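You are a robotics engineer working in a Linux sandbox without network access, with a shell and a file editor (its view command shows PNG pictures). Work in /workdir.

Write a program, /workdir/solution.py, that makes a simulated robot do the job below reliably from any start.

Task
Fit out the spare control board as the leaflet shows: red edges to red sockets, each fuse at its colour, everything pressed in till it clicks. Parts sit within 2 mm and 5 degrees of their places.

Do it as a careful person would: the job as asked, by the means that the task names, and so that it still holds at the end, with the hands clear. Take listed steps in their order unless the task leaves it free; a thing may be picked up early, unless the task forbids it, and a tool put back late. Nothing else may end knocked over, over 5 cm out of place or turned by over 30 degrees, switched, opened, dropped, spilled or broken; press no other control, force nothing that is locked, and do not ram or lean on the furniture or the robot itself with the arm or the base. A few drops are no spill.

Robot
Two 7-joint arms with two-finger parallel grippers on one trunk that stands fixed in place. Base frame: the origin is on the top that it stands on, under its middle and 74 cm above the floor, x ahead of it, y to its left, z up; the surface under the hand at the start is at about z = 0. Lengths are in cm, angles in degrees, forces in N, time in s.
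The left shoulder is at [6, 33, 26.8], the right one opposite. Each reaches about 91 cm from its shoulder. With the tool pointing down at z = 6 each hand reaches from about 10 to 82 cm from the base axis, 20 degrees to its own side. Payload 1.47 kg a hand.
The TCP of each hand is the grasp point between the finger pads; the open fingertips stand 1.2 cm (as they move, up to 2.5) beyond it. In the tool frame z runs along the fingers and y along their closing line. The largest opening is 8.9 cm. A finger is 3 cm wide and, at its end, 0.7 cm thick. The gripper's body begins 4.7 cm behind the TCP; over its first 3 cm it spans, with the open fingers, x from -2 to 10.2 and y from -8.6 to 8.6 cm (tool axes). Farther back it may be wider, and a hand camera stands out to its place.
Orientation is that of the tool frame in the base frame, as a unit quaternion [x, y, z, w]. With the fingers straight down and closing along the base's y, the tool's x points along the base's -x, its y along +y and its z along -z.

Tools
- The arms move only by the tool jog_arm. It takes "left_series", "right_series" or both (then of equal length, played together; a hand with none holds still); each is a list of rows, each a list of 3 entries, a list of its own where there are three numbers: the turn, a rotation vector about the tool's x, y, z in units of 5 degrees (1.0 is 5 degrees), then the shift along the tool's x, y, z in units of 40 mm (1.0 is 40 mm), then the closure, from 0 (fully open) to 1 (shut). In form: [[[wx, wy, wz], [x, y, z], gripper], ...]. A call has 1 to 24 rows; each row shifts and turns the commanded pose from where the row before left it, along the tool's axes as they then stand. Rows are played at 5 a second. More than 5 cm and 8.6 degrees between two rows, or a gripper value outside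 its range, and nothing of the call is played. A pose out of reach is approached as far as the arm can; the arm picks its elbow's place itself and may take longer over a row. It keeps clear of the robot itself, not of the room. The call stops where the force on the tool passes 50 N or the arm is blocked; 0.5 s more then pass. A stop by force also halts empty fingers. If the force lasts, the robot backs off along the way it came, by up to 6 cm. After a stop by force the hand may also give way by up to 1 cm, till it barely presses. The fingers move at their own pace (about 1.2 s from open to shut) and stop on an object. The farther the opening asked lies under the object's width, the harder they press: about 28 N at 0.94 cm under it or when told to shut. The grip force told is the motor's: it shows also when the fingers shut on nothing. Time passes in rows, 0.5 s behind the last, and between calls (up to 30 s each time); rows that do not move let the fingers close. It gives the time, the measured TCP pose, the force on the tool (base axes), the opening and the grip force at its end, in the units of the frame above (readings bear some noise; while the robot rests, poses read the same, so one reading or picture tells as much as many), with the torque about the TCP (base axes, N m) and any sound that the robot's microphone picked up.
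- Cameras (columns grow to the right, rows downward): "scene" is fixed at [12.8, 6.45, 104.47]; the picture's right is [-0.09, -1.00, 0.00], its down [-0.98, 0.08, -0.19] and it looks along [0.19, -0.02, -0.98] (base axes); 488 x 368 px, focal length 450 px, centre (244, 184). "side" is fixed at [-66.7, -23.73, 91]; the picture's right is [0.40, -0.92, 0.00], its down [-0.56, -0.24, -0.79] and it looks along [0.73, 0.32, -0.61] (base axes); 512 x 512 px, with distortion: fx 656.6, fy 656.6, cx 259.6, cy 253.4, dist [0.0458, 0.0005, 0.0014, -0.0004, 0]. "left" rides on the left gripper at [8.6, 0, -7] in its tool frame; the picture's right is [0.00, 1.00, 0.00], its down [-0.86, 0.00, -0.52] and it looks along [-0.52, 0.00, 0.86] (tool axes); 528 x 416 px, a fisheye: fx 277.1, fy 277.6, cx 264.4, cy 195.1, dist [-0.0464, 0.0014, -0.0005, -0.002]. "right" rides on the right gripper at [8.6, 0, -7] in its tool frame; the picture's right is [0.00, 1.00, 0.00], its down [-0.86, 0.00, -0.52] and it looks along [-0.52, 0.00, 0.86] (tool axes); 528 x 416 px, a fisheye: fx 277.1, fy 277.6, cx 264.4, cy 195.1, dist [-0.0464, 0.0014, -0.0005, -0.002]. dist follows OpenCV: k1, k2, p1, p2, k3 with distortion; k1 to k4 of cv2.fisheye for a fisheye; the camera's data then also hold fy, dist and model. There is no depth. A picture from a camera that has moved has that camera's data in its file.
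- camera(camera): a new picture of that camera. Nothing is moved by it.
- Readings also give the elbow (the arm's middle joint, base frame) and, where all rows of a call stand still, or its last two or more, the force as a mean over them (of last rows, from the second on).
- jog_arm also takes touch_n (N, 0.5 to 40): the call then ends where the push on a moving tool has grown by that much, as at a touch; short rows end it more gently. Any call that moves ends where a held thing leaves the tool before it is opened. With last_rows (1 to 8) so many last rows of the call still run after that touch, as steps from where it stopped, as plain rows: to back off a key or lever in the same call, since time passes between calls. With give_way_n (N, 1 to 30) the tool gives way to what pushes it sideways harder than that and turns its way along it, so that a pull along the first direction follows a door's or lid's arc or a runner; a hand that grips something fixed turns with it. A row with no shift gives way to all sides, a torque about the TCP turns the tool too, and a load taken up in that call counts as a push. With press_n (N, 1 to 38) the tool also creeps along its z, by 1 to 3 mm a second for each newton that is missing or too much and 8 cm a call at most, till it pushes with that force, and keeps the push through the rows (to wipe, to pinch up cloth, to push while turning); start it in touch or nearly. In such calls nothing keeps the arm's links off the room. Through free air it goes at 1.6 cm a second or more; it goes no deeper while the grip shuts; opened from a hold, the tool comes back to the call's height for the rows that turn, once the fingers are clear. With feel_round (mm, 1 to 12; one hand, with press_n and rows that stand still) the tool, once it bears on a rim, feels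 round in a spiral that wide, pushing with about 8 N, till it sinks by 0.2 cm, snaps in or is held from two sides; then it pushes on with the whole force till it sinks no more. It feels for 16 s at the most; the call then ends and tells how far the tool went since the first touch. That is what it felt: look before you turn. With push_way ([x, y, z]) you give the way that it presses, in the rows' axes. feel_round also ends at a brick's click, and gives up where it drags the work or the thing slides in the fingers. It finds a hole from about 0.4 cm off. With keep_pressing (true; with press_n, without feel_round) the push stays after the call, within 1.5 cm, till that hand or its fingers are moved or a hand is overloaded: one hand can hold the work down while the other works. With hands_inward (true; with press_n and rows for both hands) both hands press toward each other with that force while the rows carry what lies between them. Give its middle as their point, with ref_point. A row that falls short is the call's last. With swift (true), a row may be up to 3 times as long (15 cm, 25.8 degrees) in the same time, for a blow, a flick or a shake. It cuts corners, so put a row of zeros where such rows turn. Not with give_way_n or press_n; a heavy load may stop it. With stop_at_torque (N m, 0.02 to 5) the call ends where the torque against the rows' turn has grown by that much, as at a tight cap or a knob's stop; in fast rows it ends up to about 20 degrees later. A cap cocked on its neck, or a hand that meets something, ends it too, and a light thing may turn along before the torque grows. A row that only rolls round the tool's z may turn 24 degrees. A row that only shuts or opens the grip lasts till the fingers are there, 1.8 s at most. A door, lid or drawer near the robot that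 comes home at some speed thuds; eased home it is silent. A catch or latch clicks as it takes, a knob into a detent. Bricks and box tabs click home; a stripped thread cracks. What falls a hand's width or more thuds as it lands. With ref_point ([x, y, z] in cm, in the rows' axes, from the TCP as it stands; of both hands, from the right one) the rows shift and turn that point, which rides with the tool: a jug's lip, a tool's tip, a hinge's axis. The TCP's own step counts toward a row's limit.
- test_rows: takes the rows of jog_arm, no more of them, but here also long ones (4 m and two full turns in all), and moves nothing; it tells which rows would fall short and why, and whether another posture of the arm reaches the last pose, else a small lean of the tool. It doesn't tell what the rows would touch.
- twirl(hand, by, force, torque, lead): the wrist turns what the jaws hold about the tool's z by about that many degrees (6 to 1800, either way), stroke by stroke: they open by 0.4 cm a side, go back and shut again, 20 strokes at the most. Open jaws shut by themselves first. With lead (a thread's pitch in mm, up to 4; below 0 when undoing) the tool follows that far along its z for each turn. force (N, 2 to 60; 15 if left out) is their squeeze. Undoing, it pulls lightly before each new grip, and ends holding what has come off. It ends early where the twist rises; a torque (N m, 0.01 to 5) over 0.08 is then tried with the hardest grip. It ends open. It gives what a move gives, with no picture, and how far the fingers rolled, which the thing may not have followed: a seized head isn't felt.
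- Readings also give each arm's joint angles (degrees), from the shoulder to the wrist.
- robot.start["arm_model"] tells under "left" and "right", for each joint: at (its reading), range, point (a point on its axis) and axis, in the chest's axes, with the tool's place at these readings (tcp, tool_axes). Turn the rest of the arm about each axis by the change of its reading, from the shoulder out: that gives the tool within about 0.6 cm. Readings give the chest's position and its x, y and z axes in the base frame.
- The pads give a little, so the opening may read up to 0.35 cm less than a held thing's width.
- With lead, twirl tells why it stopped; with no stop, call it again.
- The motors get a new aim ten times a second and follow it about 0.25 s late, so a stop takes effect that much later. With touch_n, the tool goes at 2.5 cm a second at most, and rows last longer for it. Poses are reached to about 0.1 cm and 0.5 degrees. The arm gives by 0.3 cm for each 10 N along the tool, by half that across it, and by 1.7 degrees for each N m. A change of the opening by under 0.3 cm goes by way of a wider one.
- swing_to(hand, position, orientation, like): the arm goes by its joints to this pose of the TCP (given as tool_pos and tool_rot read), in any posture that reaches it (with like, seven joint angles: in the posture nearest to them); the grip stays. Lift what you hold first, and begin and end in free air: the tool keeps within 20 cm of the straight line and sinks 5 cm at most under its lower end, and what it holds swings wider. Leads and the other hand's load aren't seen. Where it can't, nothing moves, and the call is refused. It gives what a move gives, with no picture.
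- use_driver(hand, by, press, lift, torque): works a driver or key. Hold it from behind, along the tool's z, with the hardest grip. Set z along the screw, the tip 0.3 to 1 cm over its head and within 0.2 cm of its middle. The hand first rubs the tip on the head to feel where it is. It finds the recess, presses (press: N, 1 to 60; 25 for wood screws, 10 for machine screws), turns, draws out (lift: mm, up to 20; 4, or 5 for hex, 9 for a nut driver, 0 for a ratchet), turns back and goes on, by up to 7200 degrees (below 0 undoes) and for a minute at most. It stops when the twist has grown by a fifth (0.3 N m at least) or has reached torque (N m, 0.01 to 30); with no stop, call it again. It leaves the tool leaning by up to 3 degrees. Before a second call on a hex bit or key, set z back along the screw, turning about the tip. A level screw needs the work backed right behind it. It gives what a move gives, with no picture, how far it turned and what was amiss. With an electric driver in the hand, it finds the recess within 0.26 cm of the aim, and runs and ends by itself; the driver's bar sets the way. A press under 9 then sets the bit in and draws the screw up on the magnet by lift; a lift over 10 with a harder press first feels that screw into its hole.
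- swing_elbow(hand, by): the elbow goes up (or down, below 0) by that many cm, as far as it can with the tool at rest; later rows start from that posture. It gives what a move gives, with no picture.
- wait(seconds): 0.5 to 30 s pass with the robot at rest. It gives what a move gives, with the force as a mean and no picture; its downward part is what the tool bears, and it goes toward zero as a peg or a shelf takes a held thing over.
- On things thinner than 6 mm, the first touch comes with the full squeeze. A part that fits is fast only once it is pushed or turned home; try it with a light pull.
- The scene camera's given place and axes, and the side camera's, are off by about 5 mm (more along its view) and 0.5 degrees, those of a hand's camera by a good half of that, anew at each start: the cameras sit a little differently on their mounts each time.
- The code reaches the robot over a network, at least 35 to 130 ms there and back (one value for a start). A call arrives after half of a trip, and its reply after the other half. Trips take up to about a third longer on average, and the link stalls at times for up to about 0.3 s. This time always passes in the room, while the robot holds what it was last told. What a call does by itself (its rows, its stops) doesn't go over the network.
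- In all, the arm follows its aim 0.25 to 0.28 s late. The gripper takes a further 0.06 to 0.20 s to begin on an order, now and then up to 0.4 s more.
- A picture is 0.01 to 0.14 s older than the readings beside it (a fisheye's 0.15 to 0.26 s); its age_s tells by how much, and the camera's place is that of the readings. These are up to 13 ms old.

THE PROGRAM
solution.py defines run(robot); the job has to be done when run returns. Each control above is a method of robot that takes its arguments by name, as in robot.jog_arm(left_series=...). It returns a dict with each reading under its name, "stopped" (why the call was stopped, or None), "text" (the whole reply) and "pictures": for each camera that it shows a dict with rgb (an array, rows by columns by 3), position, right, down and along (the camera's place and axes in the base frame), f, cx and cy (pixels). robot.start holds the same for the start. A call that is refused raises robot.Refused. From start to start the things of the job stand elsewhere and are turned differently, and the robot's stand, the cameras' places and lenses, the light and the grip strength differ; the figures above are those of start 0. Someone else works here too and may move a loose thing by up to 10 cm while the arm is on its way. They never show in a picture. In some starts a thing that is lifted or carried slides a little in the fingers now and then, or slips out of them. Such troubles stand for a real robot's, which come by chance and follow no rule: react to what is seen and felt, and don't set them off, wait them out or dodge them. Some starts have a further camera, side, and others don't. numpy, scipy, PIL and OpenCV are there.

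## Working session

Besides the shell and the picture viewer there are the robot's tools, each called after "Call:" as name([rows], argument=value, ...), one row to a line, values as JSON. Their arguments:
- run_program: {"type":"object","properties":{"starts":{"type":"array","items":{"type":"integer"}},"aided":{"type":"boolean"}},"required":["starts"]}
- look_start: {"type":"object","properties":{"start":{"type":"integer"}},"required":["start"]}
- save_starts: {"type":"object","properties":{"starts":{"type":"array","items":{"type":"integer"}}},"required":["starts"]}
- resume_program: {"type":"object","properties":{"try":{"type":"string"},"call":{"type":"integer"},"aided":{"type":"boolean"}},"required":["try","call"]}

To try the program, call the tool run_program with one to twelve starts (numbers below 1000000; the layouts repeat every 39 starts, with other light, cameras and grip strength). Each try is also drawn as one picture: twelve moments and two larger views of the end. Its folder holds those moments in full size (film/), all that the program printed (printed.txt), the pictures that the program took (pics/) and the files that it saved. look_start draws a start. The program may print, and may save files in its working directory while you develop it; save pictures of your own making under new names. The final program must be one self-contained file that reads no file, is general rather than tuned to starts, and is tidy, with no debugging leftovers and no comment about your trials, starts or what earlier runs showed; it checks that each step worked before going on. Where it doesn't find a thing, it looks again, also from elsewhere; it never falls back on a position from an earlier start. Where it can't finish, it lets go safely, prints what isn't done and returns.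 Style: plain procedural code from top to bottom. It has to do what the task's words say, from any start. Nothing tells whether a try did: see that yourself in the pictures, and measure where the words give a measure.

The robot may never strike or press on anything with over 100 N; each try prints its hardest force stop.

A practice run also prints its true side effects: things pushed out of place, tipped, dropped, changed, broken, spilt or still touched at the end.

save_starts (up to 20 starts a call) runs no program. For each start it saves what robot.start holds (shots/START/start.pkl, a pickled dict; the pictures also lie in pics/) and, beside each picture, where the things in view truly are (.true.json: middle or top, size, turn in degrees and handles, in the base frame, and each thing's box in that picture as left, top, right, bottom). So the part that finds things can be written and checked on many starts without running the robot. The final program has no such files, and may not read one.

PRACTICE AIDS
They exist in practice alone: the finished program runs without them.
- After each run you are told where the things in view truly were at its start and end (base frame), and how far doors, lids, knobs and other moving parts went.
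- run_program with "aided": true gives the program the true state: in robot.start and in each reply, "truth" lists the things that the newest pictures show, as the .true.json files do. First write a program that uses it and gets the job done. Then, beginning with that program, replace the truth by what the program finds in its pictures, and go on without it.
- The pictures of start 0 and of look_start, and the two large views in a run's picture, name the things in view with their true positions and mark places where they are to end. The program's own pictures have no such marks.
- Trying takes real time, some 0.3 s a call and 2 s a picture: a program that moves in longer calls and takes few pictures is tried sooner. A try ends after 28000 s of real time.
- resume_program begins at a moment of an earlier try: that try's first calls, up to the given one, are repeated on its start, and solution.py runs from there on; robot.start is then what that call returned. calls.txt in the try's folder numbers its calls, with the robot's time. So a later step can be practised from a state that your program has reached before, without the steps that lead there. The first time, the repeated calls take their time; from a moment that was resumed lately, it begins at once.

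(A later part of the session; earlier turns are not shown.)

```bash
cd /workdir && cat src/head.py src/geom.py src/arm.py src/motion.py src/dev2.py
```

```text
import cv2
import numpy as np
from scipy.spatial.transform import Rotation

state = {}

# ---------------------------------------------------------------- geometry

UP = np.array([0.0, 0.0, 1.0])
POINT_DOWN = np.diag([-1.0, 1.0, -1.0])


def unit(v):
    return np.asarray(v, float) / (np.linalg.norm(v) + 1e-12)


def turn(axis, degrees):
    axis = np.eye(3)["xyz".index(axis)] if isinstance(axis, str) else unit(axis)
    return cv2.Rodrigues(axis * np.radians(degrees))[0]


def frame(rot=None, pos=(0, 0, 0)):
    T = np.eye(4)
    T[:3, :3] = np.eye(3) if rot is None else rot
    T[:3, 3] = pos
    return T


def inverse(T):
    return frame(T[:3, :3].T, -T[:3, :3].T @ T[:3, 3])


def apply(T, points):
    return np.asarray(points, float) @ T[:3, :3].T + T[:3, 3]


def shifted(T, by):
    return frame(T[:3, :3], T[:3, 3] + by)


def rotation_vector(rot):
    return Rotation.from_matrix(rot).as_rotvec()


def nudged(T, step):
    """T shifted by step[:3] and turned about its own origin by step[3:], both in the outer axes."""
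    return frame(cv2.Rodrigues(np.array(step[3:], float))[0] @ T[:3, :3], T[:3, 3] + step[:3])


def difference(A, B):
    """The step that nudges B onto A."""
    return np.r_[A[:3, 3] - B[:3, 3], rotation_vector(A[:3, :3] @ B[:3, :3].T)]


def apart(A, B):
    step = difference(A, B)
    return np.linalg.norm(step[:3]), np.degrees(np.linalg.norm(step[3:]))


def heading(T, axis=0):
    return np.degrees(np.arctan2(T[1, axis], T[0, axis]))


# ---------------------------------------------------------------- cameras


def camera_frame(picture):
    u, _, vt = np.linalg.svd(np.column_stack([picture["right"], picture["down"], picture["along"]]))
    return frame(u @ vt, picture["position"])


def lens_of(picture):
    return {"f": np.array([picture["f"], picture.get("fy", picture["f"])]),
            "centre": np.array([picture["cx"], picture["cy"]]),
            "dist": np.array(picture.get("dist", np.zeros(5)), float),
            "fisheye": picture.get("model") == "fisheye"}


def project(lens, points):
    """Pixels of points given in the camera's frame."""
    points = np.asarray(points, float)
    k = lens["dist"]
    if lens["fisheye"]:
        radius = np.hypot(points[..., 0], points[..., 1]) + 1e-9
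        angle = np.minimum(np.arctan2(radius, points[..., 2]), 1.45)
        a2 = angle * angle
        scale = angle * (1 + a2 * (k[0] + a2 * (k[1] + a2 * (k[2] + a2 * k[3])))) / radius
        flat = points[..., :2] * scale[..., None]
    else:
        flat = points[..., :2] / np.maximum(points[..., 2:], 1e-3)
        r2 = np.minimum((flat ** 2).sum(-1, keepdims=True), 4.0)
        flat = flat * (1 + r2 * (k[0] + r2 * k[1]))
    return flat * lens["f"] + lens["centre"]


def rays(lens, pixels):
    """Unit directions, in the camera's frame, through these pixels."""
    flat = (np.asarray(pixels, float) - lens["centre"]) / lens["f"]
    radius = np.hypot(flat[..., 0], flat[..., 1]) + 1e-9
    k = lens["dist"] if lens["fisheye"] else np.r_[lens["dist"][:2], 0, 0]
    a = radius
    for _ in range(6):
        a2 = np.minimum(a * a, 2.2)
        a = radius / (1 + a2 * (k[0] + a2 * (k[1] + a2 * (k[2] + a2 * k[3]))))
    angle = a if lens["fisheye"] else np.arctan(a)
    return np.concatenate([flat * (np.sin(angle) / radius)[..., None], np.cos(angle)[..., None]], -1)
# ---------------------------------------------------------------- arms: kinematics and clearance

HANDS = ("left", "right")
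# Balls (link, x, y, z, radius) that cover the right arm standing straight up, from its shoulder;
# the left arm is its mirror image.
ARM_BALLS = np.array([
    [2, 0, 8, 0, 6.0], [2, 0, 8, 9, 6.0], [2, 0, 0, 11, 5.8], [3, 0, 0, 20, 5.4], [3, 4.5, 0, 28.5, 5.6],
    [4, 5.3, -9, 29.3, 5.2], [4, 0, -8, 36, 5.2], [4, -2.5, 0, 39, 5.0], [4, -2.5, 0, 45, 4.6],
    [5, -2.5, -2, 50, 4.4], [5, -2.5, -6.5, 54, 3.4], [5, -2.5, -7.5, 59, 3.4], [5, -2.5, -7, 63.5, 4.2],
    [6, -2.5, 0, 63.5, 4.8], [6, -6.5, 0, 63.5, 4.8], [6, -10.1, 0, 63, 4.8], [6, -10.1, 0, 69, 4.4]])
# Balls (x, y, z, radius) that cover the gripper's body, knuckles and camera, in the tool frame.
HAND_BALLS = np.array([
    [0, 0, -15, 4.4], [0, 0, -11.5, 4.2], [0, 3.2, -7.7, 3.0], [0, -3.2, -7.7, 3.0], [0, 0, -7.7, 3.0],
    [8.6, 0, -7, 2.3], [5.5, 0, -9, 1.6], [-4.3, 0, -9.8, 2.9],
    [0, 6.5, -5.5, 2.2], [0, -6.5, -5.5, 2.2]])
TRUNK_BALLS = np.array([[0, 0, 3, 6], [4, 0, 9, 3.8], [-1, 0, 9, 5], [-6, 0, 9, 5]]
                       + [[-0.2 * (z - 10), 0, z, 3.0] for z in range(14, 95, 4)], float)


def read_arm_model(hand):
    """Joint axes and tool frame of the arm standing straight up, in the base frame."""
    model = state["readings"]["arm_model"][hand]
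    chest = frame(np.array(state["readings"]["chest axes"]).T, state["readings"]["chest position"])
    points, axes, T = [], [], chest
    for point, axis, angle in zip(np.array(model["point"]), np.array(model["axis"]), model["at"]):
        points.append(apply(T, point))
        axes.append(unit(T[:3, :3] @ axis))
        rot = turn(axis, -angle)
        T = T @ frame(rot, point - rot @ point)
    u, _, vt = np.linalg.svd(np.array(model["tool_axes"]).T)
    tool = T @ frame(u @ vt, model["tcp"])
    axes = np.array(axes)
    cross = np.cross(np.eye(3)[None], axes[:, None, :])
    links = np.r_[ARM_BALLS[:, 0], np.full(len(HAND_BALLS), 7)].astype(int) - 1
    mirror = [1, 1 if hand == "right" else -1, 1]
    centres = np.vstack([ARM_BALLS[:, 1:4] * mirror + points[0], apply(tool, HAND_BALLS[:, :3])])
    column = [np.r_[points[0][:2], z, 6.3] for z in (0, 6, 12, 18, 24, 28)]
    return {"points": np.array(points), "axes": axes, "cross": cross, "cross2": cross @ cross, "tool": tool,
            "range": np.array(model["range"]), "links": links, "centres": centres,
            "radii": np.r_[ARM_BALLS[:, 4], HAND_BALLS[:, 3]], "column": np.array(column)}


def link_frames(hand, joints):
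    """For postures (n, 7): turns (n, 7, 3, 3) and shifts (n, 7, 3) of the links from the straight arm."""
    arm = state["arms"][hand]
    a = np.radians(np.atleast_2d(joints))[..., None, None]
    own = np.eye(3) + np.sin(a) * arm["cross"] + (1 - np.cos(a)) * arm["cross2"]
    shift = arm["points"] - (own @ arm["points"][..., None])[..., 0]
    for i in range(1, 7):
        shift[:, i] = shift[:, i - 1] + (own[:, i - 1] @ shift[:, i, :, None])[..., 0]
        own[:, i] = own[:, i - 1] @ own[:, i]
    return own, shift


def tool_frames(hand, joints):
    rot, shift = link_frames(hand, joints)
    T = np.tile(np.eye(4), (len(rot), 1, 1))
    T[:, :3, :3], T[:, :3, 3] = rot[:, 6], shift[:, 6]
    return T @ state["arms"][hand]["tool"]


def solve_postures(hand, goals, seeds, rounds=30):
    """Postures near the seeds (n, 7) that put the tool at the goals, and which of them get there."""
    arm = state["arms"][hand]
    q = np.array(seeds, float).reshape(-1, 7)
    goals = np.broadcast_to(goals, (len(q), 4, 4))
    reached = np.zeros(len(q), bool)
    todo = np.arange(len(q))
    for _ in range(rounds):
        rot, shift = link_frames(hand, q[todo])
        tip = rot[:, 6] @ arm["tool"][:3, 3] + shift[:, 6]
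        rest = goals[todo, :3, :3] @ (rot[:, 6] @ arm["tool"][:3, :3]).transpose(0, 2, 1)
        error = np.hstack([(goals[todo, :3, 3] - tip) / 30, rotation_vector(rest)])
        size = np.linalg.norm(error, axis=1)
        reached[todo] = size < 0.002
        axes = (rot @ arm["axes"][..., None])[..., 0]
        points = (rot @ arm["points"][..., None])[..., 0] + shift
        J = np.concatenate([np.cross(axes, tip[:, None] - points) / 30, axes], 2)
        error *= np.minimum(1, 0.6 / (size + 1e-9))[:, None]
        step = J @ np.linalg.solve(J.transpose(0, 2, 1) @ J + 0.003 * np.eye(6), error[..., None])
        moved = q[todo] + np.degrees(step[..., 0])
        moved[:, ::2] = (moved[:, ::2] + 180) % 360 - 180
        moved[:, 1::2] = np.clip(moved[:, 1::2], arm["range"][1::2, 0], arm["range"][1::2, 1])
        q[todo] = moved
        todo = todo[size >= 0.002]
        if not len(todo):
            break
    return q, reached & (joint_margin(hand, q) > 0)


def joint_margin(hand, joints):
    limits = state["arms"][hand]["range"]
    return np.minimum(joints - limits[:, 0], limits[:, 1] - joints).min(-1)


def arm_balls(hand, joints):
    arm = state["arms"][hand]
    rot, shift = link_frames(hand, joints)
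    return (rot[:, arm["links"]] @ arm["centres"][..., None])[..., 0] + shift[:, arm["links"]]


def box_distance(points, boxes):
    """Least signed distance of points (..., 3) from boxes given as (frame, half sizes)."""
    least = np.full(points.shape[:-1], 99.0)
    for T, half in boxes:
        out = np.abs((points - T[:3, 3]) @ T[:3, :3]) - half
        least = np.minimum(least, np.linalg.norm(np.maximum(out, 0), axis=-1) + np.minimum(out.max(-1), 0))
    return least


def ball_gap(centres, radii, others):
    """Least gap between balls (n, k, 3) and fixed balls (m, 4)."""
    squared = (centres ** 2).sum(-1)[..., None] - 2 * centres @ others[:, :3].T + (others[:, :3] ** 2).sum(-1)
    return (np.sqrt(np.maximum(squared, 0)) - others[:, 3] - radii[:, None]).min((1, 2))


def other_hand(hand):
    return HANDS[1 - HANDS.index(hand)]


def joints_of(hand):
    return np.array(state["readings"][hand + "_joint angles"])


def clearance(hand, joints, extra=(), other=None):
    """Least gap (cm) from the arm in these postures to the room, the things and the robot itself.

    extra holds further balls in the tool frame; other is the other arm's posture, if it counts.
    """
    arm = state["arms"][hand]
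    joints = np.atleast_2d(joints)
    centres, radii, links = arm_balls(hand, joints), arm["radii"], arm["links"]
    if len(extra):
        tools = tool_frames(hand, joints)
        more = (tools[:, None, :3, :3] @ extra[:, :3, None])[..., 0] + tools[:, None, :3, 3]
        centres, radii = np.concatenate([centres, more], 1), np.r_[radii, extra[:, 3]]
        links = np.r_[links, np.full(len(extra), 6)]
    room = np.minimum(centres[..., 2], box_distance(centres, state["walls"]) - 2)
    low = centres[..., 2] - radii < 9
    room[low] = np.minimum(room[low], box_distance(centres[low], low_boxes()))
    gap = (room - radii).min(1)
    fixed = np.vstack([TRUNK_BALLS, state["arms"][other_hand(hand)]["column"]])
    gap = np.minimum(gap, ball_gap(centres, radii, fixed) - 0.5)
    gap = np.minimum(gap, ball_gap(centres[:, links >= 4], radii[links >= 4], arm["column"]) - 0.5)
    for near, far in ((links == 1, links >= 4), (links == 2, links >= 5), ((links == 3) | (links == 4), links == 6)):
        between = np.linalg.norm(centres[:, near, None] - centres[:, None, far], axis=-1)
        gap = np.minimum(gap, (between - radii[near, None] - radii[far]).min((1, 2)))
    if other is not None:
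        name = other_hand(hand)
        balls = np.c_[arm_balls(name, other)[0], state["arms"][name]["radii"]]
        tips = np.r_[tool_frames(name, other)[0, :3, 3], 6.0]
        gap = np.minimum(gap, ball_gap(centres, radii, np.vstack([balls, tips])) - 2)
    return gap


def travel_balls(hand):
    """Balls round the fingers and what they hold, for moves through free air."""
    half = state["readings"][hand + "_finger_gap"] / 2 + 0.4
    balls = [[0, half, 0.8, 2.2], [0, -half, 0.8, 2.2]]
    part = state["held"][hand]
    if part is not None:
        lo, hi = MODELS[part["kind"]]["bounds"]
        radius = np.linalg.norm((hi - lo)[1:]) / 2 + 0.3
        for x in np.linspace(lo[0], hi[0], 5)[[1, 3]]:
            balls.append(np.r_[apply(part["in_hand"], np.r_[x, (lo + hi)[1:] / 2]), radius])
    return np.array(balls)


def posture_cost(hand, joints, gap):
    """Low for postures with room to spare, far from the joints' limits and with the elbow up."""
    limits = state["arms"][hand]["range"]
    margins = np.minimum(joints - limits[:, 0], limits[:, 1] - joints)
    rot, shift = link_frames(hand, joints)
    elbow = (rot[:, 3] @ state["arms"][hand]["points"][3] + shift[:, 3])[:, 2]
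    return ((np.maximum(0, 1 - margins / 30) ** 2).sum(1) * 4 + np.maximum(0, 1 - gap / 5) ** 2 * 4
            + np.maximum(0, 1 - np.abs(joints[:, 5]) / 25) ** 2 + np.maximum(0, 1 - (joints[:, 3] - 20) / 25) * 2
            + (56 - elbow) / 15 + (joints[:, 4] / 130) ** 2 + (joints[:, 2] / 130) ** 2)


def find_postures(hand, goals, extra=(), other=None, least_gap=0.6, seeds=24):
    """For each goal, the clear postures that reach it and their costs, best first."""
    arm = state["arms"][hand]
    goals = np.array(goals).reshape(-1, 4, 4)
    q = state["random"].normal([0, 10, 0, 110, 0, 50, 0], [40, 35, 50, 30, 70, 45, 130], (len(goals), seeds, 7))
    toward = goals[:, :3, 3] - 20 * goals[:, :3, 2] - arm["points"][0]
    q[..., 0] += (np.degrees(np.arctan2(toward[:, 1], toward[:, 0])) * arm["axes"][0, 2])[:, None]
    q[:, 0] = joints_of(hand)
    q = np.clip(q.reshape(-1, 7), arm["range"][:, 0], arm["range"][:, 1])
    q, good = solve_postures(hand, np.repeat(goals, seeds, 0), q)
    good &= joint_margin(hand, q) > 5
    cost = np.full(len(q), np.inf)
    if good.any():
        gap = clearance(hand, q[good], extra, other)
        cost[good] = np.where(gap >= least_gap, posture_cost(hand, q[good], gap), np.inf)
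    found = []
    for postures, costs in zip(q.reshape(-1, seeds, 7), cost.reshape(-1, seeds)):
        order = np.argsort(costs)[:np.isfinite(costs).sum()]
        found.append((postures[order], costs[order]))
    return found


def plan_path(hand, start, goal):
    """Postures to pass, ending with the goal, such that straight joint moves between them are clear."""
    extra, other = travel_balls(hand), joints_of(other_hand(hand))
    weights = np.array([1, 1, 0.8, 0.8, 0.5, 0.5, 0.3])
    ends = np.array([start, goal])
    end_gaps = clearance(hand, ends, extra, other)

    def clear(a, b):
        q = np.linspace(a, b, 3 + int(np.abs((b - a) * weights).max() / 2))
        from_ends = np.linalg.norm((q[:, None] - ends) * weights, axis=-1)
        needed = np.minimum(2.5, (end_gaps - 0.4 + from_ends / 25).min(1))
        return bool((clearance(hand, q, extra, other) >= needed).all())

    if clear(start, goal):
        return [goal]
    trees = [[(start, None)], [(goal, None)]]
    for tree, tool in zip(trees, tool_frames(hand, ends)):
        for rise in (5, 12, 22):
            q, good = solve_postures(hand, shifted(tool, rise * UP), tree[-1][0])
            if good[0] and clear(tree[-1][0], q[0]):
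                tree.append((q[0], len(tree) - 1))
    limits = state["arms"][hand]["range"]
    for attempt in range(1500):
        tree, target = trees[attempt % 2], trees[1 - attempt % 2]
        if attempt >= 2:
            aim = start + (goal - start) * state["random"].uniform() + state["random"].normal(0, 20 + attempt / 15, 7)
            aim = np.clip(aim, limits[:, 0] + 8, limits[:, 1] - 8)
            near = int(np.argmin([np.linalg.norm((q - aim) * weights) for q, _ in tree]))
            aim = tree[near][0] + (aim - tree[near][0]) * min(1, 50 / np.linalg.norm((aim - tree[near][0]) * weights))
            if not clear(tree[near][0], aim):
                continue
            tree.append((aim, near))
        near = int(np.argmin([np.linalg.norm((q - tree[-1][0]) * weights) for q, _ in target]))
        if clear(tree[-1][0], target[near][0]):
            break
    else:
        return None
    halves = []
    for nodes, index in ((tree, len(tree) - 1), (target, near)):
        halves.append([])
        while index is not None:
            halves[-1].append(nodes[index][0])
            index = nodes[index][1]
    first, second = halves if tree is trees[0] else halves[::-1]
    chain, path = first[::-1] + second, []
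    while len(chain) > 1:
        reach = next(i for i in range(len(chain) - 1, 0, -1) if i == 1 or clear(chain[0], chain[i]))
        chain = chain[reach:]
        path.append(chain[0])
    return path
# ---------------------------------------------------------------- moving the hands

FULL_GAP = 8.9


def call(name, **arguments):
    reply = getattr(state["robot"], name)(**arguments)
    state["readings"].update(reply)
    trace(name, arguments, reply)
    return reply


def tool_pose(hand):
    readings = state["readings"]
    return frame(Rotation.from_quat(readings[hand + "_tool_rot"]).as_matrix(), readings[hand + "_tool_pos"])


def rows_between(start, goal, closure, step, degrees):
    spin = rotation_vector(start[:3, :3].T @ goal[:3, :3])
    shift = goal[:3, 3] - start[:3, 3]
    count = max(1, int(np.ceil(max(np.linalg.norm(shift) / step, np.degrees(np.linalg.norm(spin)) / degrees))))
    rows = []
    for i in range(count):
        rot = start[:3, :3] @ cv2.Rodrigues(spin * i / count)[0]
        rows.append([(np.degrees(spin) / count / 5).tolist(), (rot.T @ shift / count / 4).tolist(), float(closure)])
    return rows


def jog(hand, *goals, step=2.5, degrees=7.0, rest=0, **options):
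    """Leads the commanded pose straight through the goals; gives the last reply."""
    rows, start = [], state["aim"][hand]
    for goal in goals:
        rows += rows_between(start, goal, state["closure"][hand], step, degrees)
        start = goal
    rows += [[[0, 0, 0], [0, 0, 0], float(state["closure"][hand])]] * rest
    for i in range(0, len(rows), 24):
        reply = call("jog_arm", **{hand + "_series": rows[i:i + 24]}, **options)
        if reply["stopped"]:
            break
    distance, angle = apart(tool_pose(hand), start)
    state["aim"][hand] = tool_pose(hand) if reply["stopped"] or distance > 1.2 or angle > 3 else start
    return reply


def arrived(hand, goal):
    distance, angle = apart(tool_pose(hand), goal)
    return distance < 0.8 and angle < 3


def set_gap(hand, gap):
    state["closure"][hand] = float(np.clip(1 - gap / FULL_GAP, 0, 1))
    return jog(hand, state["aim"][hand])[hand + "_finger_gap"]


def swing(hand, posture, goal=None):
    """One joint move to the posture, in halves where the tool would stray far from the straight line."""
    start = joints_of(hand)
    tips = tool_frames(hand, np.linspace(start, posture, 9))[:, :3, 3]
    stray = np.linalg.norm(tips - np.linspace(tips[0], tips[-1], 9), axis=1).max()
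    if stray > 12 or tips[:, 2].min() < min(tips[0, 2], tips[-1, 2]) - 3:
        return swing(hand, (start + posture) / 2) and swing(hand, posture, goal)
    goal = tool_frames(hand, posture)[0] if goal is None else goal
    try:
        reply = call("swing_to", hand=hand, position=goal[:3, 3].tolist(), like=posture.tolist(),
                     orientation=Rotation.from_matrix(goal[:3, :3]).as_quat().tolist())
    except state["robot"].Refused as refusal:
        trace("refused", posture, refusal)
        return False
    done = not reply["stopped"] and arrived(hand, goal)
    state["aim"][hand] = goal if done else tool_pose(hand)
    return done


def travel(hand, goal, postures=None):
    """Brings the tool through free air to the goal, in one of the given or of the best postures."""
    if postures is None:
        postures, costs = find_postures(hand, goal, travel_balls(hand), joints_of(other_hand(hand)), 0.2, 60)[0]
        postures = postures[np.argsort(costs + np.abs(postures - joints_of(hand)).max(1) / 120)]
    for posture in postures[:4]:
        path = plan_path(hand, joints_of(hand), posture)
        if path is not None and all(swing(hand, q) for q in path[:-1]) and swing(hand, posture, goal):
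            return True
    return False
import pickle, time
np.set_printoptions(precision=2, suppress=True, linewidth=200)
MODELS={}
def log(*a):
    with open('log.txt','a') as f: print(*a,file=f)
def low_boxes(): return state['low']
def trace(name,a,r):
    if name=='refused': log('REFUSED',a,r); return
    if name in('swing_to','jog_arm'):
        h=a.get('hand') or ('left' if 'left_series' in a else 'right')
        log(name,h,'t',r['clock'],r[h+'_tool_pos'],'q',r[h+'_joint angles'],'dq',(np.array(r[h+'_joint angles'])-a['like']) if 'like' in a else '','gap',r[h+'_finger_gap'],r[h+'_grip_force'],'F',r[h+'_wrist_force'],r['stopped'] or '',[v for k,v in r.items() if 'sound' in k or 'short' in k] or '', 'real %.0f'%(time.time()-state['t0']))
def snap(c,tag=''):
    r=call('camera',camera=c); pic=r['pictures'][c]
    d={k:v for k,v in r.items() if k not in('pictures','text')}
    pickle.dump(dict(pic=pic,r=d,cam=c,tag=tag),open(f"v{state['n']:03d}_{c}_{tag}.pkl",'wb')); state['n']+=1
    return pic
def dev_init(robot,board):
    state.update(robot=robot,readings=dict(robot.start),random=np.random.default_rng(0),n=0,t0=time.time())
    state['arms']={h:read_arm_model(h) for h in HANDS}
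    state['aim']={h:tool_pose(h) for h in HANDS}; state['closure']={h:0.0 for h in HANDS}; state['held']={h:None for h in HANDS}
    B=frame(turn('z',board[2]),[board[0],board[1],0]); state['board']=B
    th=robot.start['truth']; th=th['things'] if isinstance(th,dict) else th
    th=pickle.loads(TRUTH)[START] if 0 else th
    state['things']=th
    state['walls']=[(B@frame(None,[0,92,0]),np.array([300,50,300])),(B@frame(None,[-111,0,0]),np.array([50,300,300])),(B@frame(None,[95,32,13]),np.array([28,12,14]))]
    state['low']=[(B@frame(None,[0,0,1]),np.array([10,6.5,1.5]))]
    for t in th:
        T=frame(turn('z',t['yaw']),t['centre'])
        if t['name']=='leaflet':
            state['walls']+=[(T@frame(turn('x',55),[0,-0.3,0]),np.array([21,16.3,.5])),(T@frame(None,[0,5,-6.5]),np.array([21,5,6.6]))]
        else:
            hs=np.array(t['size'])/2; hs[2]=(t['foot_top_z'][1]-t['foot_top_z'][0])/2
            if t['tilt']>30: hs[:2]=1.2
            state['low'].append((T,hs))
CAM=frame(np.array([[0,1,0],[-0.857,0,-0.5153],[-0.5153,0,0.857]]).T,[8.63,0,-7.0])
def view_pose(target,az,tilt,local):
    """tool whose camera side points to azimuth az, leaning toward it by tilt, with target at tool coordinates local"""
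    R=turn('z',az+180)@POINT_DOWN@turn('y',-tilt)
    return frame(R,np.array(target)-R@np.array(local))
```

```bash
cd /workdir && cat src/vision.py src/views.py src/pmodels.py tmp/lab.py tmp/f1.py
```

```text
# ---------------------------------------------------------------- fitting box models to pictures

FAR = np.float32(1e4)
SIGNS = np.array([[x, y, z] for x in (0, 1) for y in (0, 1) for z in (0, 1)])
FACE_NORMALS = np.repeat(np.eye(3), 2, 0) * np.tile([-1, 1], 3)[:, None]


def make_model(boxes):
    """A drawable model from rows of (material, x0, x1, y0, y1, z0, z1)."""
    spans = np.array([box[1:] for box in boxes], float).reshape(-1, 3, 2)
    lo, hi = spans.min(2), spans.max(2)
    names = sorted({box[0] for box in boxes})
    return {"lo": lo, "hi": hi, "corners": lo[:, None] + SIGNS * (hi - lo)[:, None],
            "bounds": (lo.min(0), hi.max(0)), "names": names,
            "material": np.array([names.index(box[0]) for box in boxes]),
            "colours": np.array([COLOURS[name] for name in names], float)}


def bounding_corners(model):
    lo, hi = model["bounds"]
    return lo + SIGNS * (hi - lo)


def middle_of(model):
    return sum(model["bounds"]) / 2


def blur(image, sigma):
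    return cv2.GaussianBlur(image, (0, 0), sigma, borderType=cv2.BORDER_REPLICATE).reshape(image.shape)


def sample_rays(view, density):
    """Rays (3, rows, columns) through the whole picture; staggered, so that straight edges fall evenly."""
    cache = state.setdefault("rays", {})
    key = (view["name"], density)
    if key not in cache:
        v, u = np.indices((int(view["rgb"].shape[0] * density), int(view["rgb"].shape[1] * density)))
        pixels = np.dstack([u + (v * 0.618) % 1, v + (u * 0.618) % 1]) / density - 0.5
        cache[key] = np.ascontiguousarray(rays(view["lens"], pixels).transpose(2, 0, 1), np.float32)
    return cache[key]


def window_round(view, points, pad):
    """The pixel box (left, top, right, bottom) that holds these points, or None if they are out of view."""
    local = apply(inverse(view["camera"]), points)
    pixels = project(view["lens"], np.vstack([local, (local + local[::-1][np.argsort(local[:, 0])]) / 2]))
    size = np.array(view["rgb"].shape[1::-1])
    lo = np.clip(np.floor((pixels.min(0) - pad) / 2) * 2, 0, size).astype(int)
    hi = np.clip(np.ceil((pixels.max(0) + pad) / 2) * 2, 0, size).astype(int)
    return (*lo, *hi) if (hi - lo).min() >= 12 and local[:, 2].max() > 1 else None


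def cast(model, T, view, window, density):
    """Depth and box number for each ray of the window; also the rays and their origin in the model's frame."""
    left, top, right, bottom = (int(edge * density) for edge in window)
    camera = inverse(T) @ view["camera"]
    along = np.tensordot(camera[:3, :3].astype(np.float32), sample_rays(view, density)[:, top:bottom, left:right], 1)
    reciprocal = 1 / (along + np.float32(1e-12))
    local = apply(inverse(camera), model["corners"])
    pixels = (project(view["lens"], local) + 0.5) * density - [left, top]
    span = (pixels.max(1) - pixels.min(1)).max(1, keepdims=True)
    pad = 1.5 + span * span / (1000 * density)
    size = [right - left, bottom - top]
    first = np.clip(pixels.min(1) - pad, 0, size).astype(int)
    last = np.clip(pixels.max(1) + pad + 1, 0, size).astype(int)
    lo = (model["lo"] - camera[:3, 3]).astype(np.float32)[..., None, None]
    hi = (model["hi"] - camera[:3, 3]).astype(np.float32)[..., None, None]
    depth = np.full(size[::-1], FAR)
    number = np.full(size[::-1], -1, np.int32)
    for i in np.flatnonzero((last > first).all(1) & (local[..., 2].max(1) > 0.5)):
        area = np.s_[first[i, 1]:last[i, 1], first[i, 0]:last[i, 0]]
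        a, b = lo[i] * reciprocal[(slice(None),) + area], hi[i] * reciprocal[(slice(None),) + area]
        enter = np.minimum(a, b).max(0)
        hit = (enter < np.maximum(a, b).min(0)) & (enter < depth[area]) & (enter > 0)
        np.copyto(depth[area], enter, where=hit)
        number[area][hit] = i
    return depth, number, along, camera[:3, 3].astype(np.float32)


def make_patch(view, model, T, pad, screens=()):
    """The piece of a view round a model, with the (model, pose) pairs that may hide some of it."""
    window = window_round(view, apply(T, bounding_corners(model)), pad)
    if window is None:
        return None
    return {"view": view, "window": window, "screens": list(screens) + view["fingers"], "layers": {}}


def patch_layer(patch, scale, density):
    """The patch's pixels at a scale, their weights, and the depth of what may hide the model."""
    if (scale, density) not in patch["layers"]:
        view, (left, top, right, bottom) = patch["view"], patch["window"]
        size = (int((right - left) * scale), int((bottom - top) * scale))
        image = cv2.resize(view["rgb"][top:bottom, left:right], size, interpolation=cv2.INTER_AREA)
        usable = cv2.resize(view["usable"][top:bottom, left:right], size, interpolation=cv2.INTER_AREA)
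        depth = np.full((size[1] * density, size[0] * density), FAR)
        for model, T in patch["screens"]:
            depth = np.minimum(depth, cast(model, T, view, patch["window"], scale * density)[0])
        patch["layers"][scale, density] = image, usable, depth
    return patch["layers"][scale, density]


def colour_priors(model, T, groups, up):
    """Expected colour of each (material, face) group, and how firmly it is held: shade and gloss are loose."""
    albedo = model["colours"][groups // 6]
    facing = FACE_NORMALS[groups % 6] @ T[:3, :3].T @ up
    expected = albedo * (0.74 + 0.26 * facing)[:, None]
    gloss = np.where(facing > 0.6, 0.5, 0.07) + 0.6 * (np.ptp(albedo, axis=1) < 0.1 * albedo.max(1)) * albedo[:, 0]
    spread = (0.4 ** 2 * albedo[:, :, None] * albedo[:, None, :] + (gloss ** 2)[:, None, None]
              + 0.06 ** 2 * np.eye(3))
    return expected, 0.06 ** 2 * np.linalg.inv(spread)


def compare(model, T, patch, level, slopes=True):
    """Draws the model into the patch in the best fitting colours and tells how well that matches.

    Gives the cost with and without the model, and the normal equations for a nudge about the model's origin.
    """
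    scale, density, sigma, sharpen = level
    view = patch["view"]
    image, usable, screen = patch_layer(patch, scale, density)
    height, width = usable.shape
    depth, number, along, origin = cast(model, T, view, patch["window"], scale * density)
    hit = (number >= 0) & (depth < screen + 0.1)
    if hit.sum() < 6:
        return None
    shrink = lambda a: cv2.resize(a.astype(np.float32), (width, height), interpolation=cv2.INTER_AREA)
    hidden = cv2.dilate(shrink((number >= 0) & ~hit), np.ones((3, 3), np.uint8))
    mask = (usable * (hidden < 0.1))[..., None]
    boxes, direction = number[hit], along[:, hit].T
    entry = (np.where(direction > 0, model["lo"][boxes], model["hi"][boxes]) - origin) / (direction + 1e-12)
    axis = entry.argmax(1)
    faces = 2 * axis + (direction[np.arange(len(axis)), axis] < 0)
    groups, members = np.unique(model["material"][boxes] * 6 + faces, return_inverse=True)
    count = len(groups)
    label = np.full(hit.shape, count)
    label[hit] = members
    rows, columns = np.nonzero(hit)
    cover = np.bincount(((rows // density) * width + columns // density) * count + members,
                        minlength=height * width * count).reshape(height, width, count)
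    cover = cover.astype(np.float32) / density ** 2
    outside = (cv2.dilate(shrink(number >= 0), np.ones((3, 3), np.uint8)) < 0.05) * usable + 1e-5
    outside = np.dstack([image * outside[..., None], outside]).astype(np.float32)
    behind = blur(outside, 2.0) + 0.02 * cv2.blur(outside, (21, 21))
    behind = behind[..., :3] / behind[..., 3:]

    def filtered(layers, own):
        layers = blur(blur(layers, own) * mask if own else layers * mask, sigma)
        return (layers - sharpen * blur(layers, 2.0)).reshape(height * width, -1)

    lens_blur = 0.62 * scale
    empty = 1 - blur(cover.sum(2), lens_blur)[..., None]
    target, basis = filtered(image - empty * behind, 0), filtered(cover, lens_blur)
    expected, firmness = colour_priors(model, T, groups, view["up"])
    firmness = firmness * (0.5 * (basis ** 2).sum(0) + 0.02)[:, None, None]
    prior = np.zeros((count, 3, count, 3))
    prior[np.arange(count), :, np.arange(count), :] = firmness
    prior = prior.reshape(3 * count, 3 * count)
    tolerance = 0.22 * (1 - 0.65 * sharpen)
    weight = np.ones((height * width, 1), np.float32)
    for _ in range(2):
        system = np.kron(basis.T @ (basis * weight), np.eye(3)) + prior
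        colours = np.linalg.solve(system, (basis.T @ (target * weight)).ravel() + prior @ expected.ravel())
        residual = target - basis @ colours.reshape(-1, 3).astype(np.float32)
        squared = (residual ** 2).sum(1, keepdims=True) / tolerance ** 2
        weight = 1 / np.sqrt(1 + squared)
    off = colours - expected.ravel()
    plain = (filtered(image - behind, 0) ** 2).sum(1) / tolerance ** 2
    whole = blur(image, sigma) - blur(blur(image, sigma), 2.0)
    result = {"cost": float(2 * (np.sqrt(1 + squared) - 1).sum() + off @ prior @ off / tolerance ** 2),
              "plain": float(2 * (np.sqrt(1 + plain) - 1).sum()), "area": float((cover * mask).sum()),
              "colours": colours.reshape(-1, 3), "groups": groups, "residual": residual, "cover": cover,
              "behind": behind, "weight": weight, "mask": mask}
    if not slopes:
        return result

    palette = np.vstack([colours.reshape(-1, 3), np.zeros(3)]).astype(np.float32)
    to_camera = inverse(view["camera"]) @ T
    change = np.zeros((height * width, 18), np.float32)
    for axis, (down, right) in enumerate(((0, 1), (1, 0))):
        rows, columns = np.nonzero(label[down:, right:] != label[:label.shape[0] - down, :label.shape[1] - right])
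        pair = (rows, columns), (rows + down, columns + right)
        shades = [palette[label[at]] + (label[at] == count)[:, None] * behind[at[0] // density, at[1] // density]
                  for at in pair]
        second = depth[pair[1]] < depth[pair[0]]
        at = rows + down * second, columns + right * second
        point = origin + along[:, at[0], at[1]].T * depth[at][:, None]
        local = apply(to_camera, point)
        moved = project(view["lens"], local[:, None] + 0.01 * np.vstack([np.zeros(3), view["camera"][:3, :3]]))
        flow = (moved[:, 1:, axis] - moved[:, :1, axis]) * (100 * scale)
        flow = np.hstack([flow, np.cross(point @ T[:3, :3].T, flow)])
        values = ((shades[0] - shades[1])[:, :, None] * flow[:, None, :] / (2 * density)).reshape(-1, 18)
        for at in pair:
            np.add.at(change, (at[0] // density) * width + at[1] // density, values.astype(np.float32))
    J = filtered(change.reshape(height, width, 18), lens_blur).reshape(-1, 3, 6)
    weighted = (J * weight[:, :, None]).reshape(-1, 6)
    coupling = (basis.T @ weighted.reshape(-1, 18)).reshape(3 * count, 6)
    result["H"] = (weighted.T @ J.reshape(-1, 6) - coupling.T @ np.linalg.solve(system, coupling)) / tolerance ** 2
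    result["g"] = weighted.T @ residual.ravel() / tolerance ** 2
    return result


# Levels of detail: picture scale, rays per pixel and side, extra blur, and how much of the smooth part is dropped.
ROUGH, MEDIUM, FINE = (0.5, 1, 1.3, 0.0), (0.5, 2, 0.7, 0.6), (1, 2, 0.6, 0.95)


def firmness_of(shift, degrees):
    """Information matrix for these standard deviations (one number or one per axis)."""
    return np.diag(1 / np.r_[np.broadcast_to(shift, 3), np.radians(np.broadcast_to(degrees, 3))] ** 2)


def refine(model, T, patches, levels, anchor=None):
    """Gauss-Newton on the pose. anchor is (pose, information): what is known beforehand.

    Gives the pose, the last comparison of each patch, and the information about the pose.
    """
    damping = firmness_of(0.8, 25)
    results, H = [], np.zeros((6, 6))
    for level, rounds in levels:
        for _ in range(rounds):
            results = [r for r in (compare(model, T, patch, level) for patch in patches) if r]
            if not results:
                return T, results, H
            H, g = sum(r["H"] for r in results), sum(r["g"] for r in results)
            pull = (anchor[1], anchor[1] @ difference(anchor[0], T)) if anchor else (0, 0)
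            step = 1.3 * np.linalg.solve(H + pull[0] + damping, g + pull[1])
            T = nudged(T, step)
            if step @ H @ step < 0.0003 * sum(r["plain"] for r in results):
                break
    return T, results, H
TABLE_COLOUR = np.array([0.75, 0.6, 0.38])


def finger_tip(gap):
    """How far the fingertips stand beyond the TCP at this opening."""
    return np.sqrt(5.47 ** 2 - (gap / 2 - 0.9) ** 2) - 2.97


def finger_boxes(gap):
    tip, boxes = finger_tip(gap), []
    for side in (-1, 1):
        inner = side * gap / 2
        boxes += [("black", -1.6, 1.6, inner, inner + side * 0.62, tip - 4.0, tip),
                  ("black", -0.8, 0.8, inner, inner + side * 1.3, tip - 5.0, tip - 0.7),
                  ("black", -1.7, 1.7, inner, inner + side * 2.6, tip - 8.0, tip - 4.0)]
    return boxes


def light_of(rgb, usable):
    """Colour and strength of the light, judged by the bench top."""
    pixels = rgb[::4, ::4][usable[::4, ::4] > 0]
    red, green, blue = (pixels + 0.01).T
    wood = (red > 0.25) & (green / red > 0.62) & (green / red < 0.95) & (blue / green > 0.42) & (blue / green < 0.76)
    if wood.sum() < 50:
        return np.ones(3)
    bright = pixels[wood][red[wood] >= np.median(red[wood])]
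    return np.median(bright, 0) / TABLE_COLOUR


def make_view(name, picture, readings):
    rgb = picture["rgb"].astype(np.float32) / 255
    view = {"name": name, "lens": lens_of(picture), "rgb": rgb, "nominal": camera_frame(picture), "up": UP,
            "fingers": [], "usable": np.ones(rgb.shape[:2], np.float32)}
    view["camera"] = view["nominal"] @ state["mount"].get(name, np.eye(4))
    if name in HANDS:
        view["tool"] = frame(Rotation.from_quat(readings[name + "_tool_rot"]).as_matrix(), readings[name + "_tool_pos"])
        view["gap"] = readings[name + "_finger_gap"]
        view["fingers"] = [(make_model(finger_boxes(view["gap"])), view["tool"])]
        along = sample_rays(view, 1)
        view["usable"] = ((along[2] > 0.52) & (along[1] < 0.62 * along[2])).astype(np.float32)
    view["rgb"] = (rgb / light_of(rgb, view["usable"])).astype(np.float32)
    return view
COLOURS = {"blue": (0.14,0.2,0.7), "gold": (0.7,0.47,0.06), "white": (0.7,0.7,0.68), "red": (0.68,0.14,0.14), "black": (0.1,0.1,0.1),
 "pin": (0.55,0.4,0.15), "steel": (0.65,0.65,0.65), "green": (0.2,0.58,0.25), "purple": (0.25,0.17,0.45), "orange": (0.7,0.28,0.07),
 "yellow": (0.8,0.65,0.1), "sky": (0.13,0.42,0.72), "pcb": (0.1,0.32,0.2), "plate": (0.38,0.39,0.41), "grey": (0.56,0.56,0.57), "tan": (0.62,0.52,0.35), "chip":(.16,.16,.16),"void":(.03,.03,.03)}
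def block(m,x,y,w,d,z0,z1): return (m,x-w/2,x+w/2,y-d/2,y+d/2,z0,z1)
def row(n,pitch): return (np.arange(n)-(n-1)/2)*pitch
def header(m,x,y,n,z,h,pw): return [block(m,x,y,.25,n*.254,z,z+h)]+[block('pin',x,y+d,pw,pw,0,z) for d in row(n,.254)]
def ring(m,x,y,w,d,wx,wy,z0,z1):
    return [block(m,x+s*(w-wx)/2,y,wx,d,z0,z1) for s in(-1,1)]+[block(m,x,y+s*(d-wy)/2,w,wy,z0,z1) for s in(-1,1)]
def m_driver(p,c='blue'):
    return header('red',-.635,0,8,p['zh'],p['zp']-p['zh'],p['pw'])+header('black',.635,0,8,p['zh'],p['zp']-p['zh'],p['pw'])+[block('white',0,0,p['w'],p['d'],p['zp'],p['zt']),('red',-p['w']/2,p['rx'],-p['d']/2,p['d']/2,p['zt'],p['zt']+.005),
      block('black',0,0,.5,.5,p['zt'],p['zb']),block(c,0,0,p['hw'],p['hd'],p['zb'],p['zf'])]+[block(c,x,0,p['ft'],p['hd'],p['zf'],p['h']) for x in row(5,(p['hw']-p['ft'])/4)]
def m_fuse(p,c='red'):
    return [block(c,0,0,p['w'],p['t'],p['z'],p['h'])]+[block('steel',s*p['bx'],0,p['bw'],p['bt'],0,p['z']) for s in(-1,1)]
def m_terminal(p):
    return [block('green',0,0,p['w'],p['d'],p['z'],p['h']),('green',p['nx'],p['pw']/2,-p['pd']/2,p['pd']/2,0,p['z']),('green',-p['pw']/2,p['nx'],-p['pd']/2,p['ny'],0,p['z'])]+\
      [block('black',x,-p['d']/2,p['hw'],.01,p['h0'],p['h1']) for x in row(4,p['pitch'])]+[block('steel',x,p['sy'],p['sw'],p['sw'],p['h'],p['h']+.01) for x in row(4,p['pitch'])]
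def m_radio(p):
    return header('red',-p['hx'],p['hy'],7,p['zh'],p['zp']-p['zh'],.06)+header('black',p['hx'],p['hy'],7,p['zh'],p['zp']-p['zh'],.06)+[block('black',0,0,p['w'],p['d'],p['zp'],p['zt']),('red',-p['w']/2,p['rx'],-p['d']/2,p['d']/2,p['zt'],p['zt']+.005),block('steel',0,p['cy'],p['cw'],p['cd'],p['zt'],p['h'])]
def m_host(p):
    return header('red',-p['hx'],0,13,p['zh'],p['zp']-p['zh'],.06)+header('black',p['hx'],0,10,p['zh'],p['zp']-p['zh'],.06)+[block('purple',0,0,p['w'],p['d'],p['zp'],p['zt']),('red',-p['w']/2,p['rx'],-p['d']/2,p['d']/2,p['zt'],p['zt']+.005),
      block('steel',p['cx'],0,p['hw'],p['hd'],p['zb'],p['zf'])]+[block('steel',p['cx']+x,0,p['ft'],p['hd'],p['zf'],p['h']) for x in row(11,(p['hw']-p['ft'])/10)]
def m_fan(p):
    b=[block('orange',0,0,p['w'],p['d'],p['z0'],p['z1'])]
    for s in(-1,1): b+=[block('orange',s*p['lx'],0,p['lw'],p['ld'],p['lz'],p['z0']),block('orange',s*p['tx'],0,p['tw'],p['td'],0,p['lz']),block('black',s*p['fx'],0,p['fw'],p['fw'],p['z1'],p['h'])]
    return b
def socket(m,x,y,n,p):
    d=n*.254+p['sd']
    return ring(m,x,y,p['sw'],d,p['wall'],p['wall'],p['z'],p['zs'])+[block(m,x,y+k,p['sw'],p['rib'],p['z'],p['zs']-.005) for k in row(n-1,.254)]
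def m_board(p):
    z=p['z']
    b=[block('plate',0,p['ply'],p['pw'],p['pd'],0,p['pz']),block('pcb',0,0,p['w'],p['d'],z-.16,z)]
    for x in p['dx']+row(5,p['dp']): b+=socket('red',x-.635,p['dy'],8,p)+socket('black',x+.635,p['dy'],8,p)+[block('chip',x,p['cy'],p['cw'],p['cd'],z,z+.03)]
    b+=socket('red',p['hx']-p['hs'],p['hy'],13,p)+socket('black',p['hx']+p['hs'],p['hy'],10,p)
    b+=socket('red',p['rx']-p['rs'],p['ry'],7,p)+socket('black',p['rx']+p['rs'],p['ry'],7,p)
    for s in(-1,1): b+=ring('black',p['ax']+s*p['as'],p['ay'],p['aw'],p['ad'],p['awall'],p['awall'],z,p['az'])
    b+=ring('green',p['tx'],p['ty'],p['tw'],p['td'],p['twall'],p['twall'],z,p['tz'])+[('green',p['tx']-p['tw']/2,p['kx'],p['ky'],p['ty']+p['td']/2,z,p['kz'])]
    for y,c in zip(p['fy']+row(3,p['fp']),('yellow','sky','red')):
        b+=ring('black',p['fx'],y,p['fw'],p['fd'],p['fwx'],p['fwy'],z,p['fz'])+[block(c,p['mx'],y,p['mw'],p['mw'],z,z+.01)]
    for i,x in enumerate(p['qx']+row(26,p['qp'])): b.append(block('tan' if i<7 or 12<=i<22 else 'chip',x,p['qy'],p['qw'],p['qd'],z,z+.04))
    return b
def m_dholder(p):
    return [block('grey',0,0,17,11,0,.6)]+[block('grey',p[f'x{i}'],p['ya'] if i<3 else p['yb'],p['w'],p['d'],.6,1.4) for i in range(5)]
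def m_mholder(p):
    b=[block('grey',0,0,17,11,0,.6),block('grey',p['hx'],p['hy'],p['hw'],p['hd'],.6,1.4),block('grey',p['rx'],p['ry'],p['rw'],p['rd'],.6,1.4)]
    for x in p['fx']+row(3,p['fp']): b+=ring('grey',x,p['fy'],p['fw'],p['fd'],.2,p['fwy'],.6,p['fz'])
    return b
P0=dict(driver=dict(zh=.6,zp=.85,zt=1.01,pw=.06,w=1.52,d=2.03,rx=-.52,zb=1.1,zf=1.3,hw=1.1,hd=1.4,ft=.09,h=2.2),
 fuse=dict(w=1.9,t=.5,z=.65,h=1.8,bx=.465,bw=.52,bt=.07),
 terminal=dict(w=2.3,d=1.3,z=.9,h=2.3,pw=2.0,pd=.95,nx=-.55,ny=.2,hw=.3,h0=1.2,h1=1.65,pitch=.508,sy=.15,sw=.27),
 radio=dict(hx=.9,hy=0,zh=.6,zp=.85,zt=1.01,w=2.1,d=2.8,rx=-.8,cy=-.35,cw=1.5,cd=1.7,h=1.4),
 host=dict(hx=2.3,zh=.6,zp=.85,zt=1.01,w=5.5,d=4,rx=-2.45,cx=0,hw=3.3,hd=3,zb=1.1,zf=1.3,ft=.1,h=2.1),
 fan=dict(w=11.9,d=4.2,z0=2.7,z1=3.0,lx=5.6,lw=.7,ld=4.1,lz=.7,tx=5.6,tw=.3,td=2.3,fx=2.5,fw=4,h=4),
 board=dict(z=1.42,zs=2.25,pw=19,pd=13,pz=.4,ply=0,w=16.4,d=10.2,sd=.12,sw=.4,wall=.09,rib=.06,dx=-1.5,dp=2.07,dy=2.4,cy=.7,cw=.5,cd=.4,hx=-3.95,hs=2.3,hy=-2.65,rx=1.62,rs=.9,ry=-2.7,
   ax=-1.55,ay=2.38,aw=.7,ad=2.7,awall=.13,az=2.25,tx=6.28,ty=2.57,tw=2.45,td=1.5,twall=.15,tz=2.3,kx=5.7,ky=2.85,kz=2.25,fx=6.12,fy=-2.5,fp=1.6,fw=2.0,fd=.6,fwx=.2,fwy=.2,fz=2.1,mx=4.7,mw=.55,qx=-1.7,qp=.4,qy=.1,qw=.16,qd=.28,**{'as':5.62}),
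 dholder=dict(x0=-5.5,x1=0,x2=5.5,x3=-2.75,x4=2.75,ya=-2.8,yb=2.8,w=.9,d=1.6),
 mholder=dict(hx=-4,hy=2.5,hw=4.2,hd=3,rx=4.5,ry=2.5,rw=1.5,rd=2,fx=2,fp=4,fy=-3,fw=2.2,fd=.7,fwy=.25,fz=1.4))
import os; os.environ['OMP_NUM_THREADS']=os.environ['OPENBLAS_NUM_THREADS']='1'
import sys,glob,pickle,time,json
for f in 'head geom arm pmodels vision views'.split(): exec(open(f'/workdir/src/{f}.py').read())
cv2.setNumThreads(1)
np.set_printoptions(precision=3,suppress=True,linewidth=200)
state['mount']={}
def load(f):
    d=pickle.load(open(f,'rb')); v=make_view(d['cam'],d['pic'],d['r']); v['file']=f; return v
def show(model,T,patch,size=None):
    r=compare(model,T,patch,FINE,False); im=patch_layer(patch,1,2)[0]
    if r is None: return (np.zeros((size,size*3,3),np.uint8))
    syn=blur((r['cover']@r['colours']+(1-r['cover'].sum(2))[...,None]*r['behind']).astype(np.float32),.62)*r['mask']
    o=np.hstack([im,syn,.5+3*r['residual'].reshape(im.shape)])
    o=(np.clip(o,0,1)**.8*255).astype(np.uint8)[::-1,::-1,::-1]
    if size:
        k=size/max(im.shape[:2]); o=cv2.resize(o,None,fx=k,fy=k,interpolation=cv2.INTER_CUBIC)[:size,:3*size]
        o=cv2.copyMakeBorder(o,0,size-o.shape[0],0,3*size-o.shape[1],0)
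    return o
def sheet(ims,cols,out='tmp/a.png'):
    ims=list(ims)
    while len(ims)%cols: ims.append(ims[0]*0)
    cv2.imwrite(out,np.vstack([np.hstack(ims[i:i+cols]) for i in range(0,len(ims),cols)]))
exec(open('tmp/lab.py').read())
state['mount']['left']=nudged(np.eye(4),np.load('tmp/mountL0.npy'))
V=[load(f) for f in sorted(glob.glob('runs/006_start0/*_board.pkl'))]
m=make_model(m_board(P0['board'])); B=frame(turn('z',-135),[34.3,16.6,0]); ims=[]
for i in (0,1,6,12):
    t=time.time(); p=make_patch(V[i],m,B,10)
    T,res,H=refine(m,B,[p],[(ROUGH,6),(MEDIUM,6),(FINE,5)])
    print(difference(T,B),res[0]['cost'],res[0]['plain'],np.sqrt(np.diag(np.linalg.inv(H))),time.time()-t); ims.append(show(m,T,p,560))
sheet(ims[1:],1)
```

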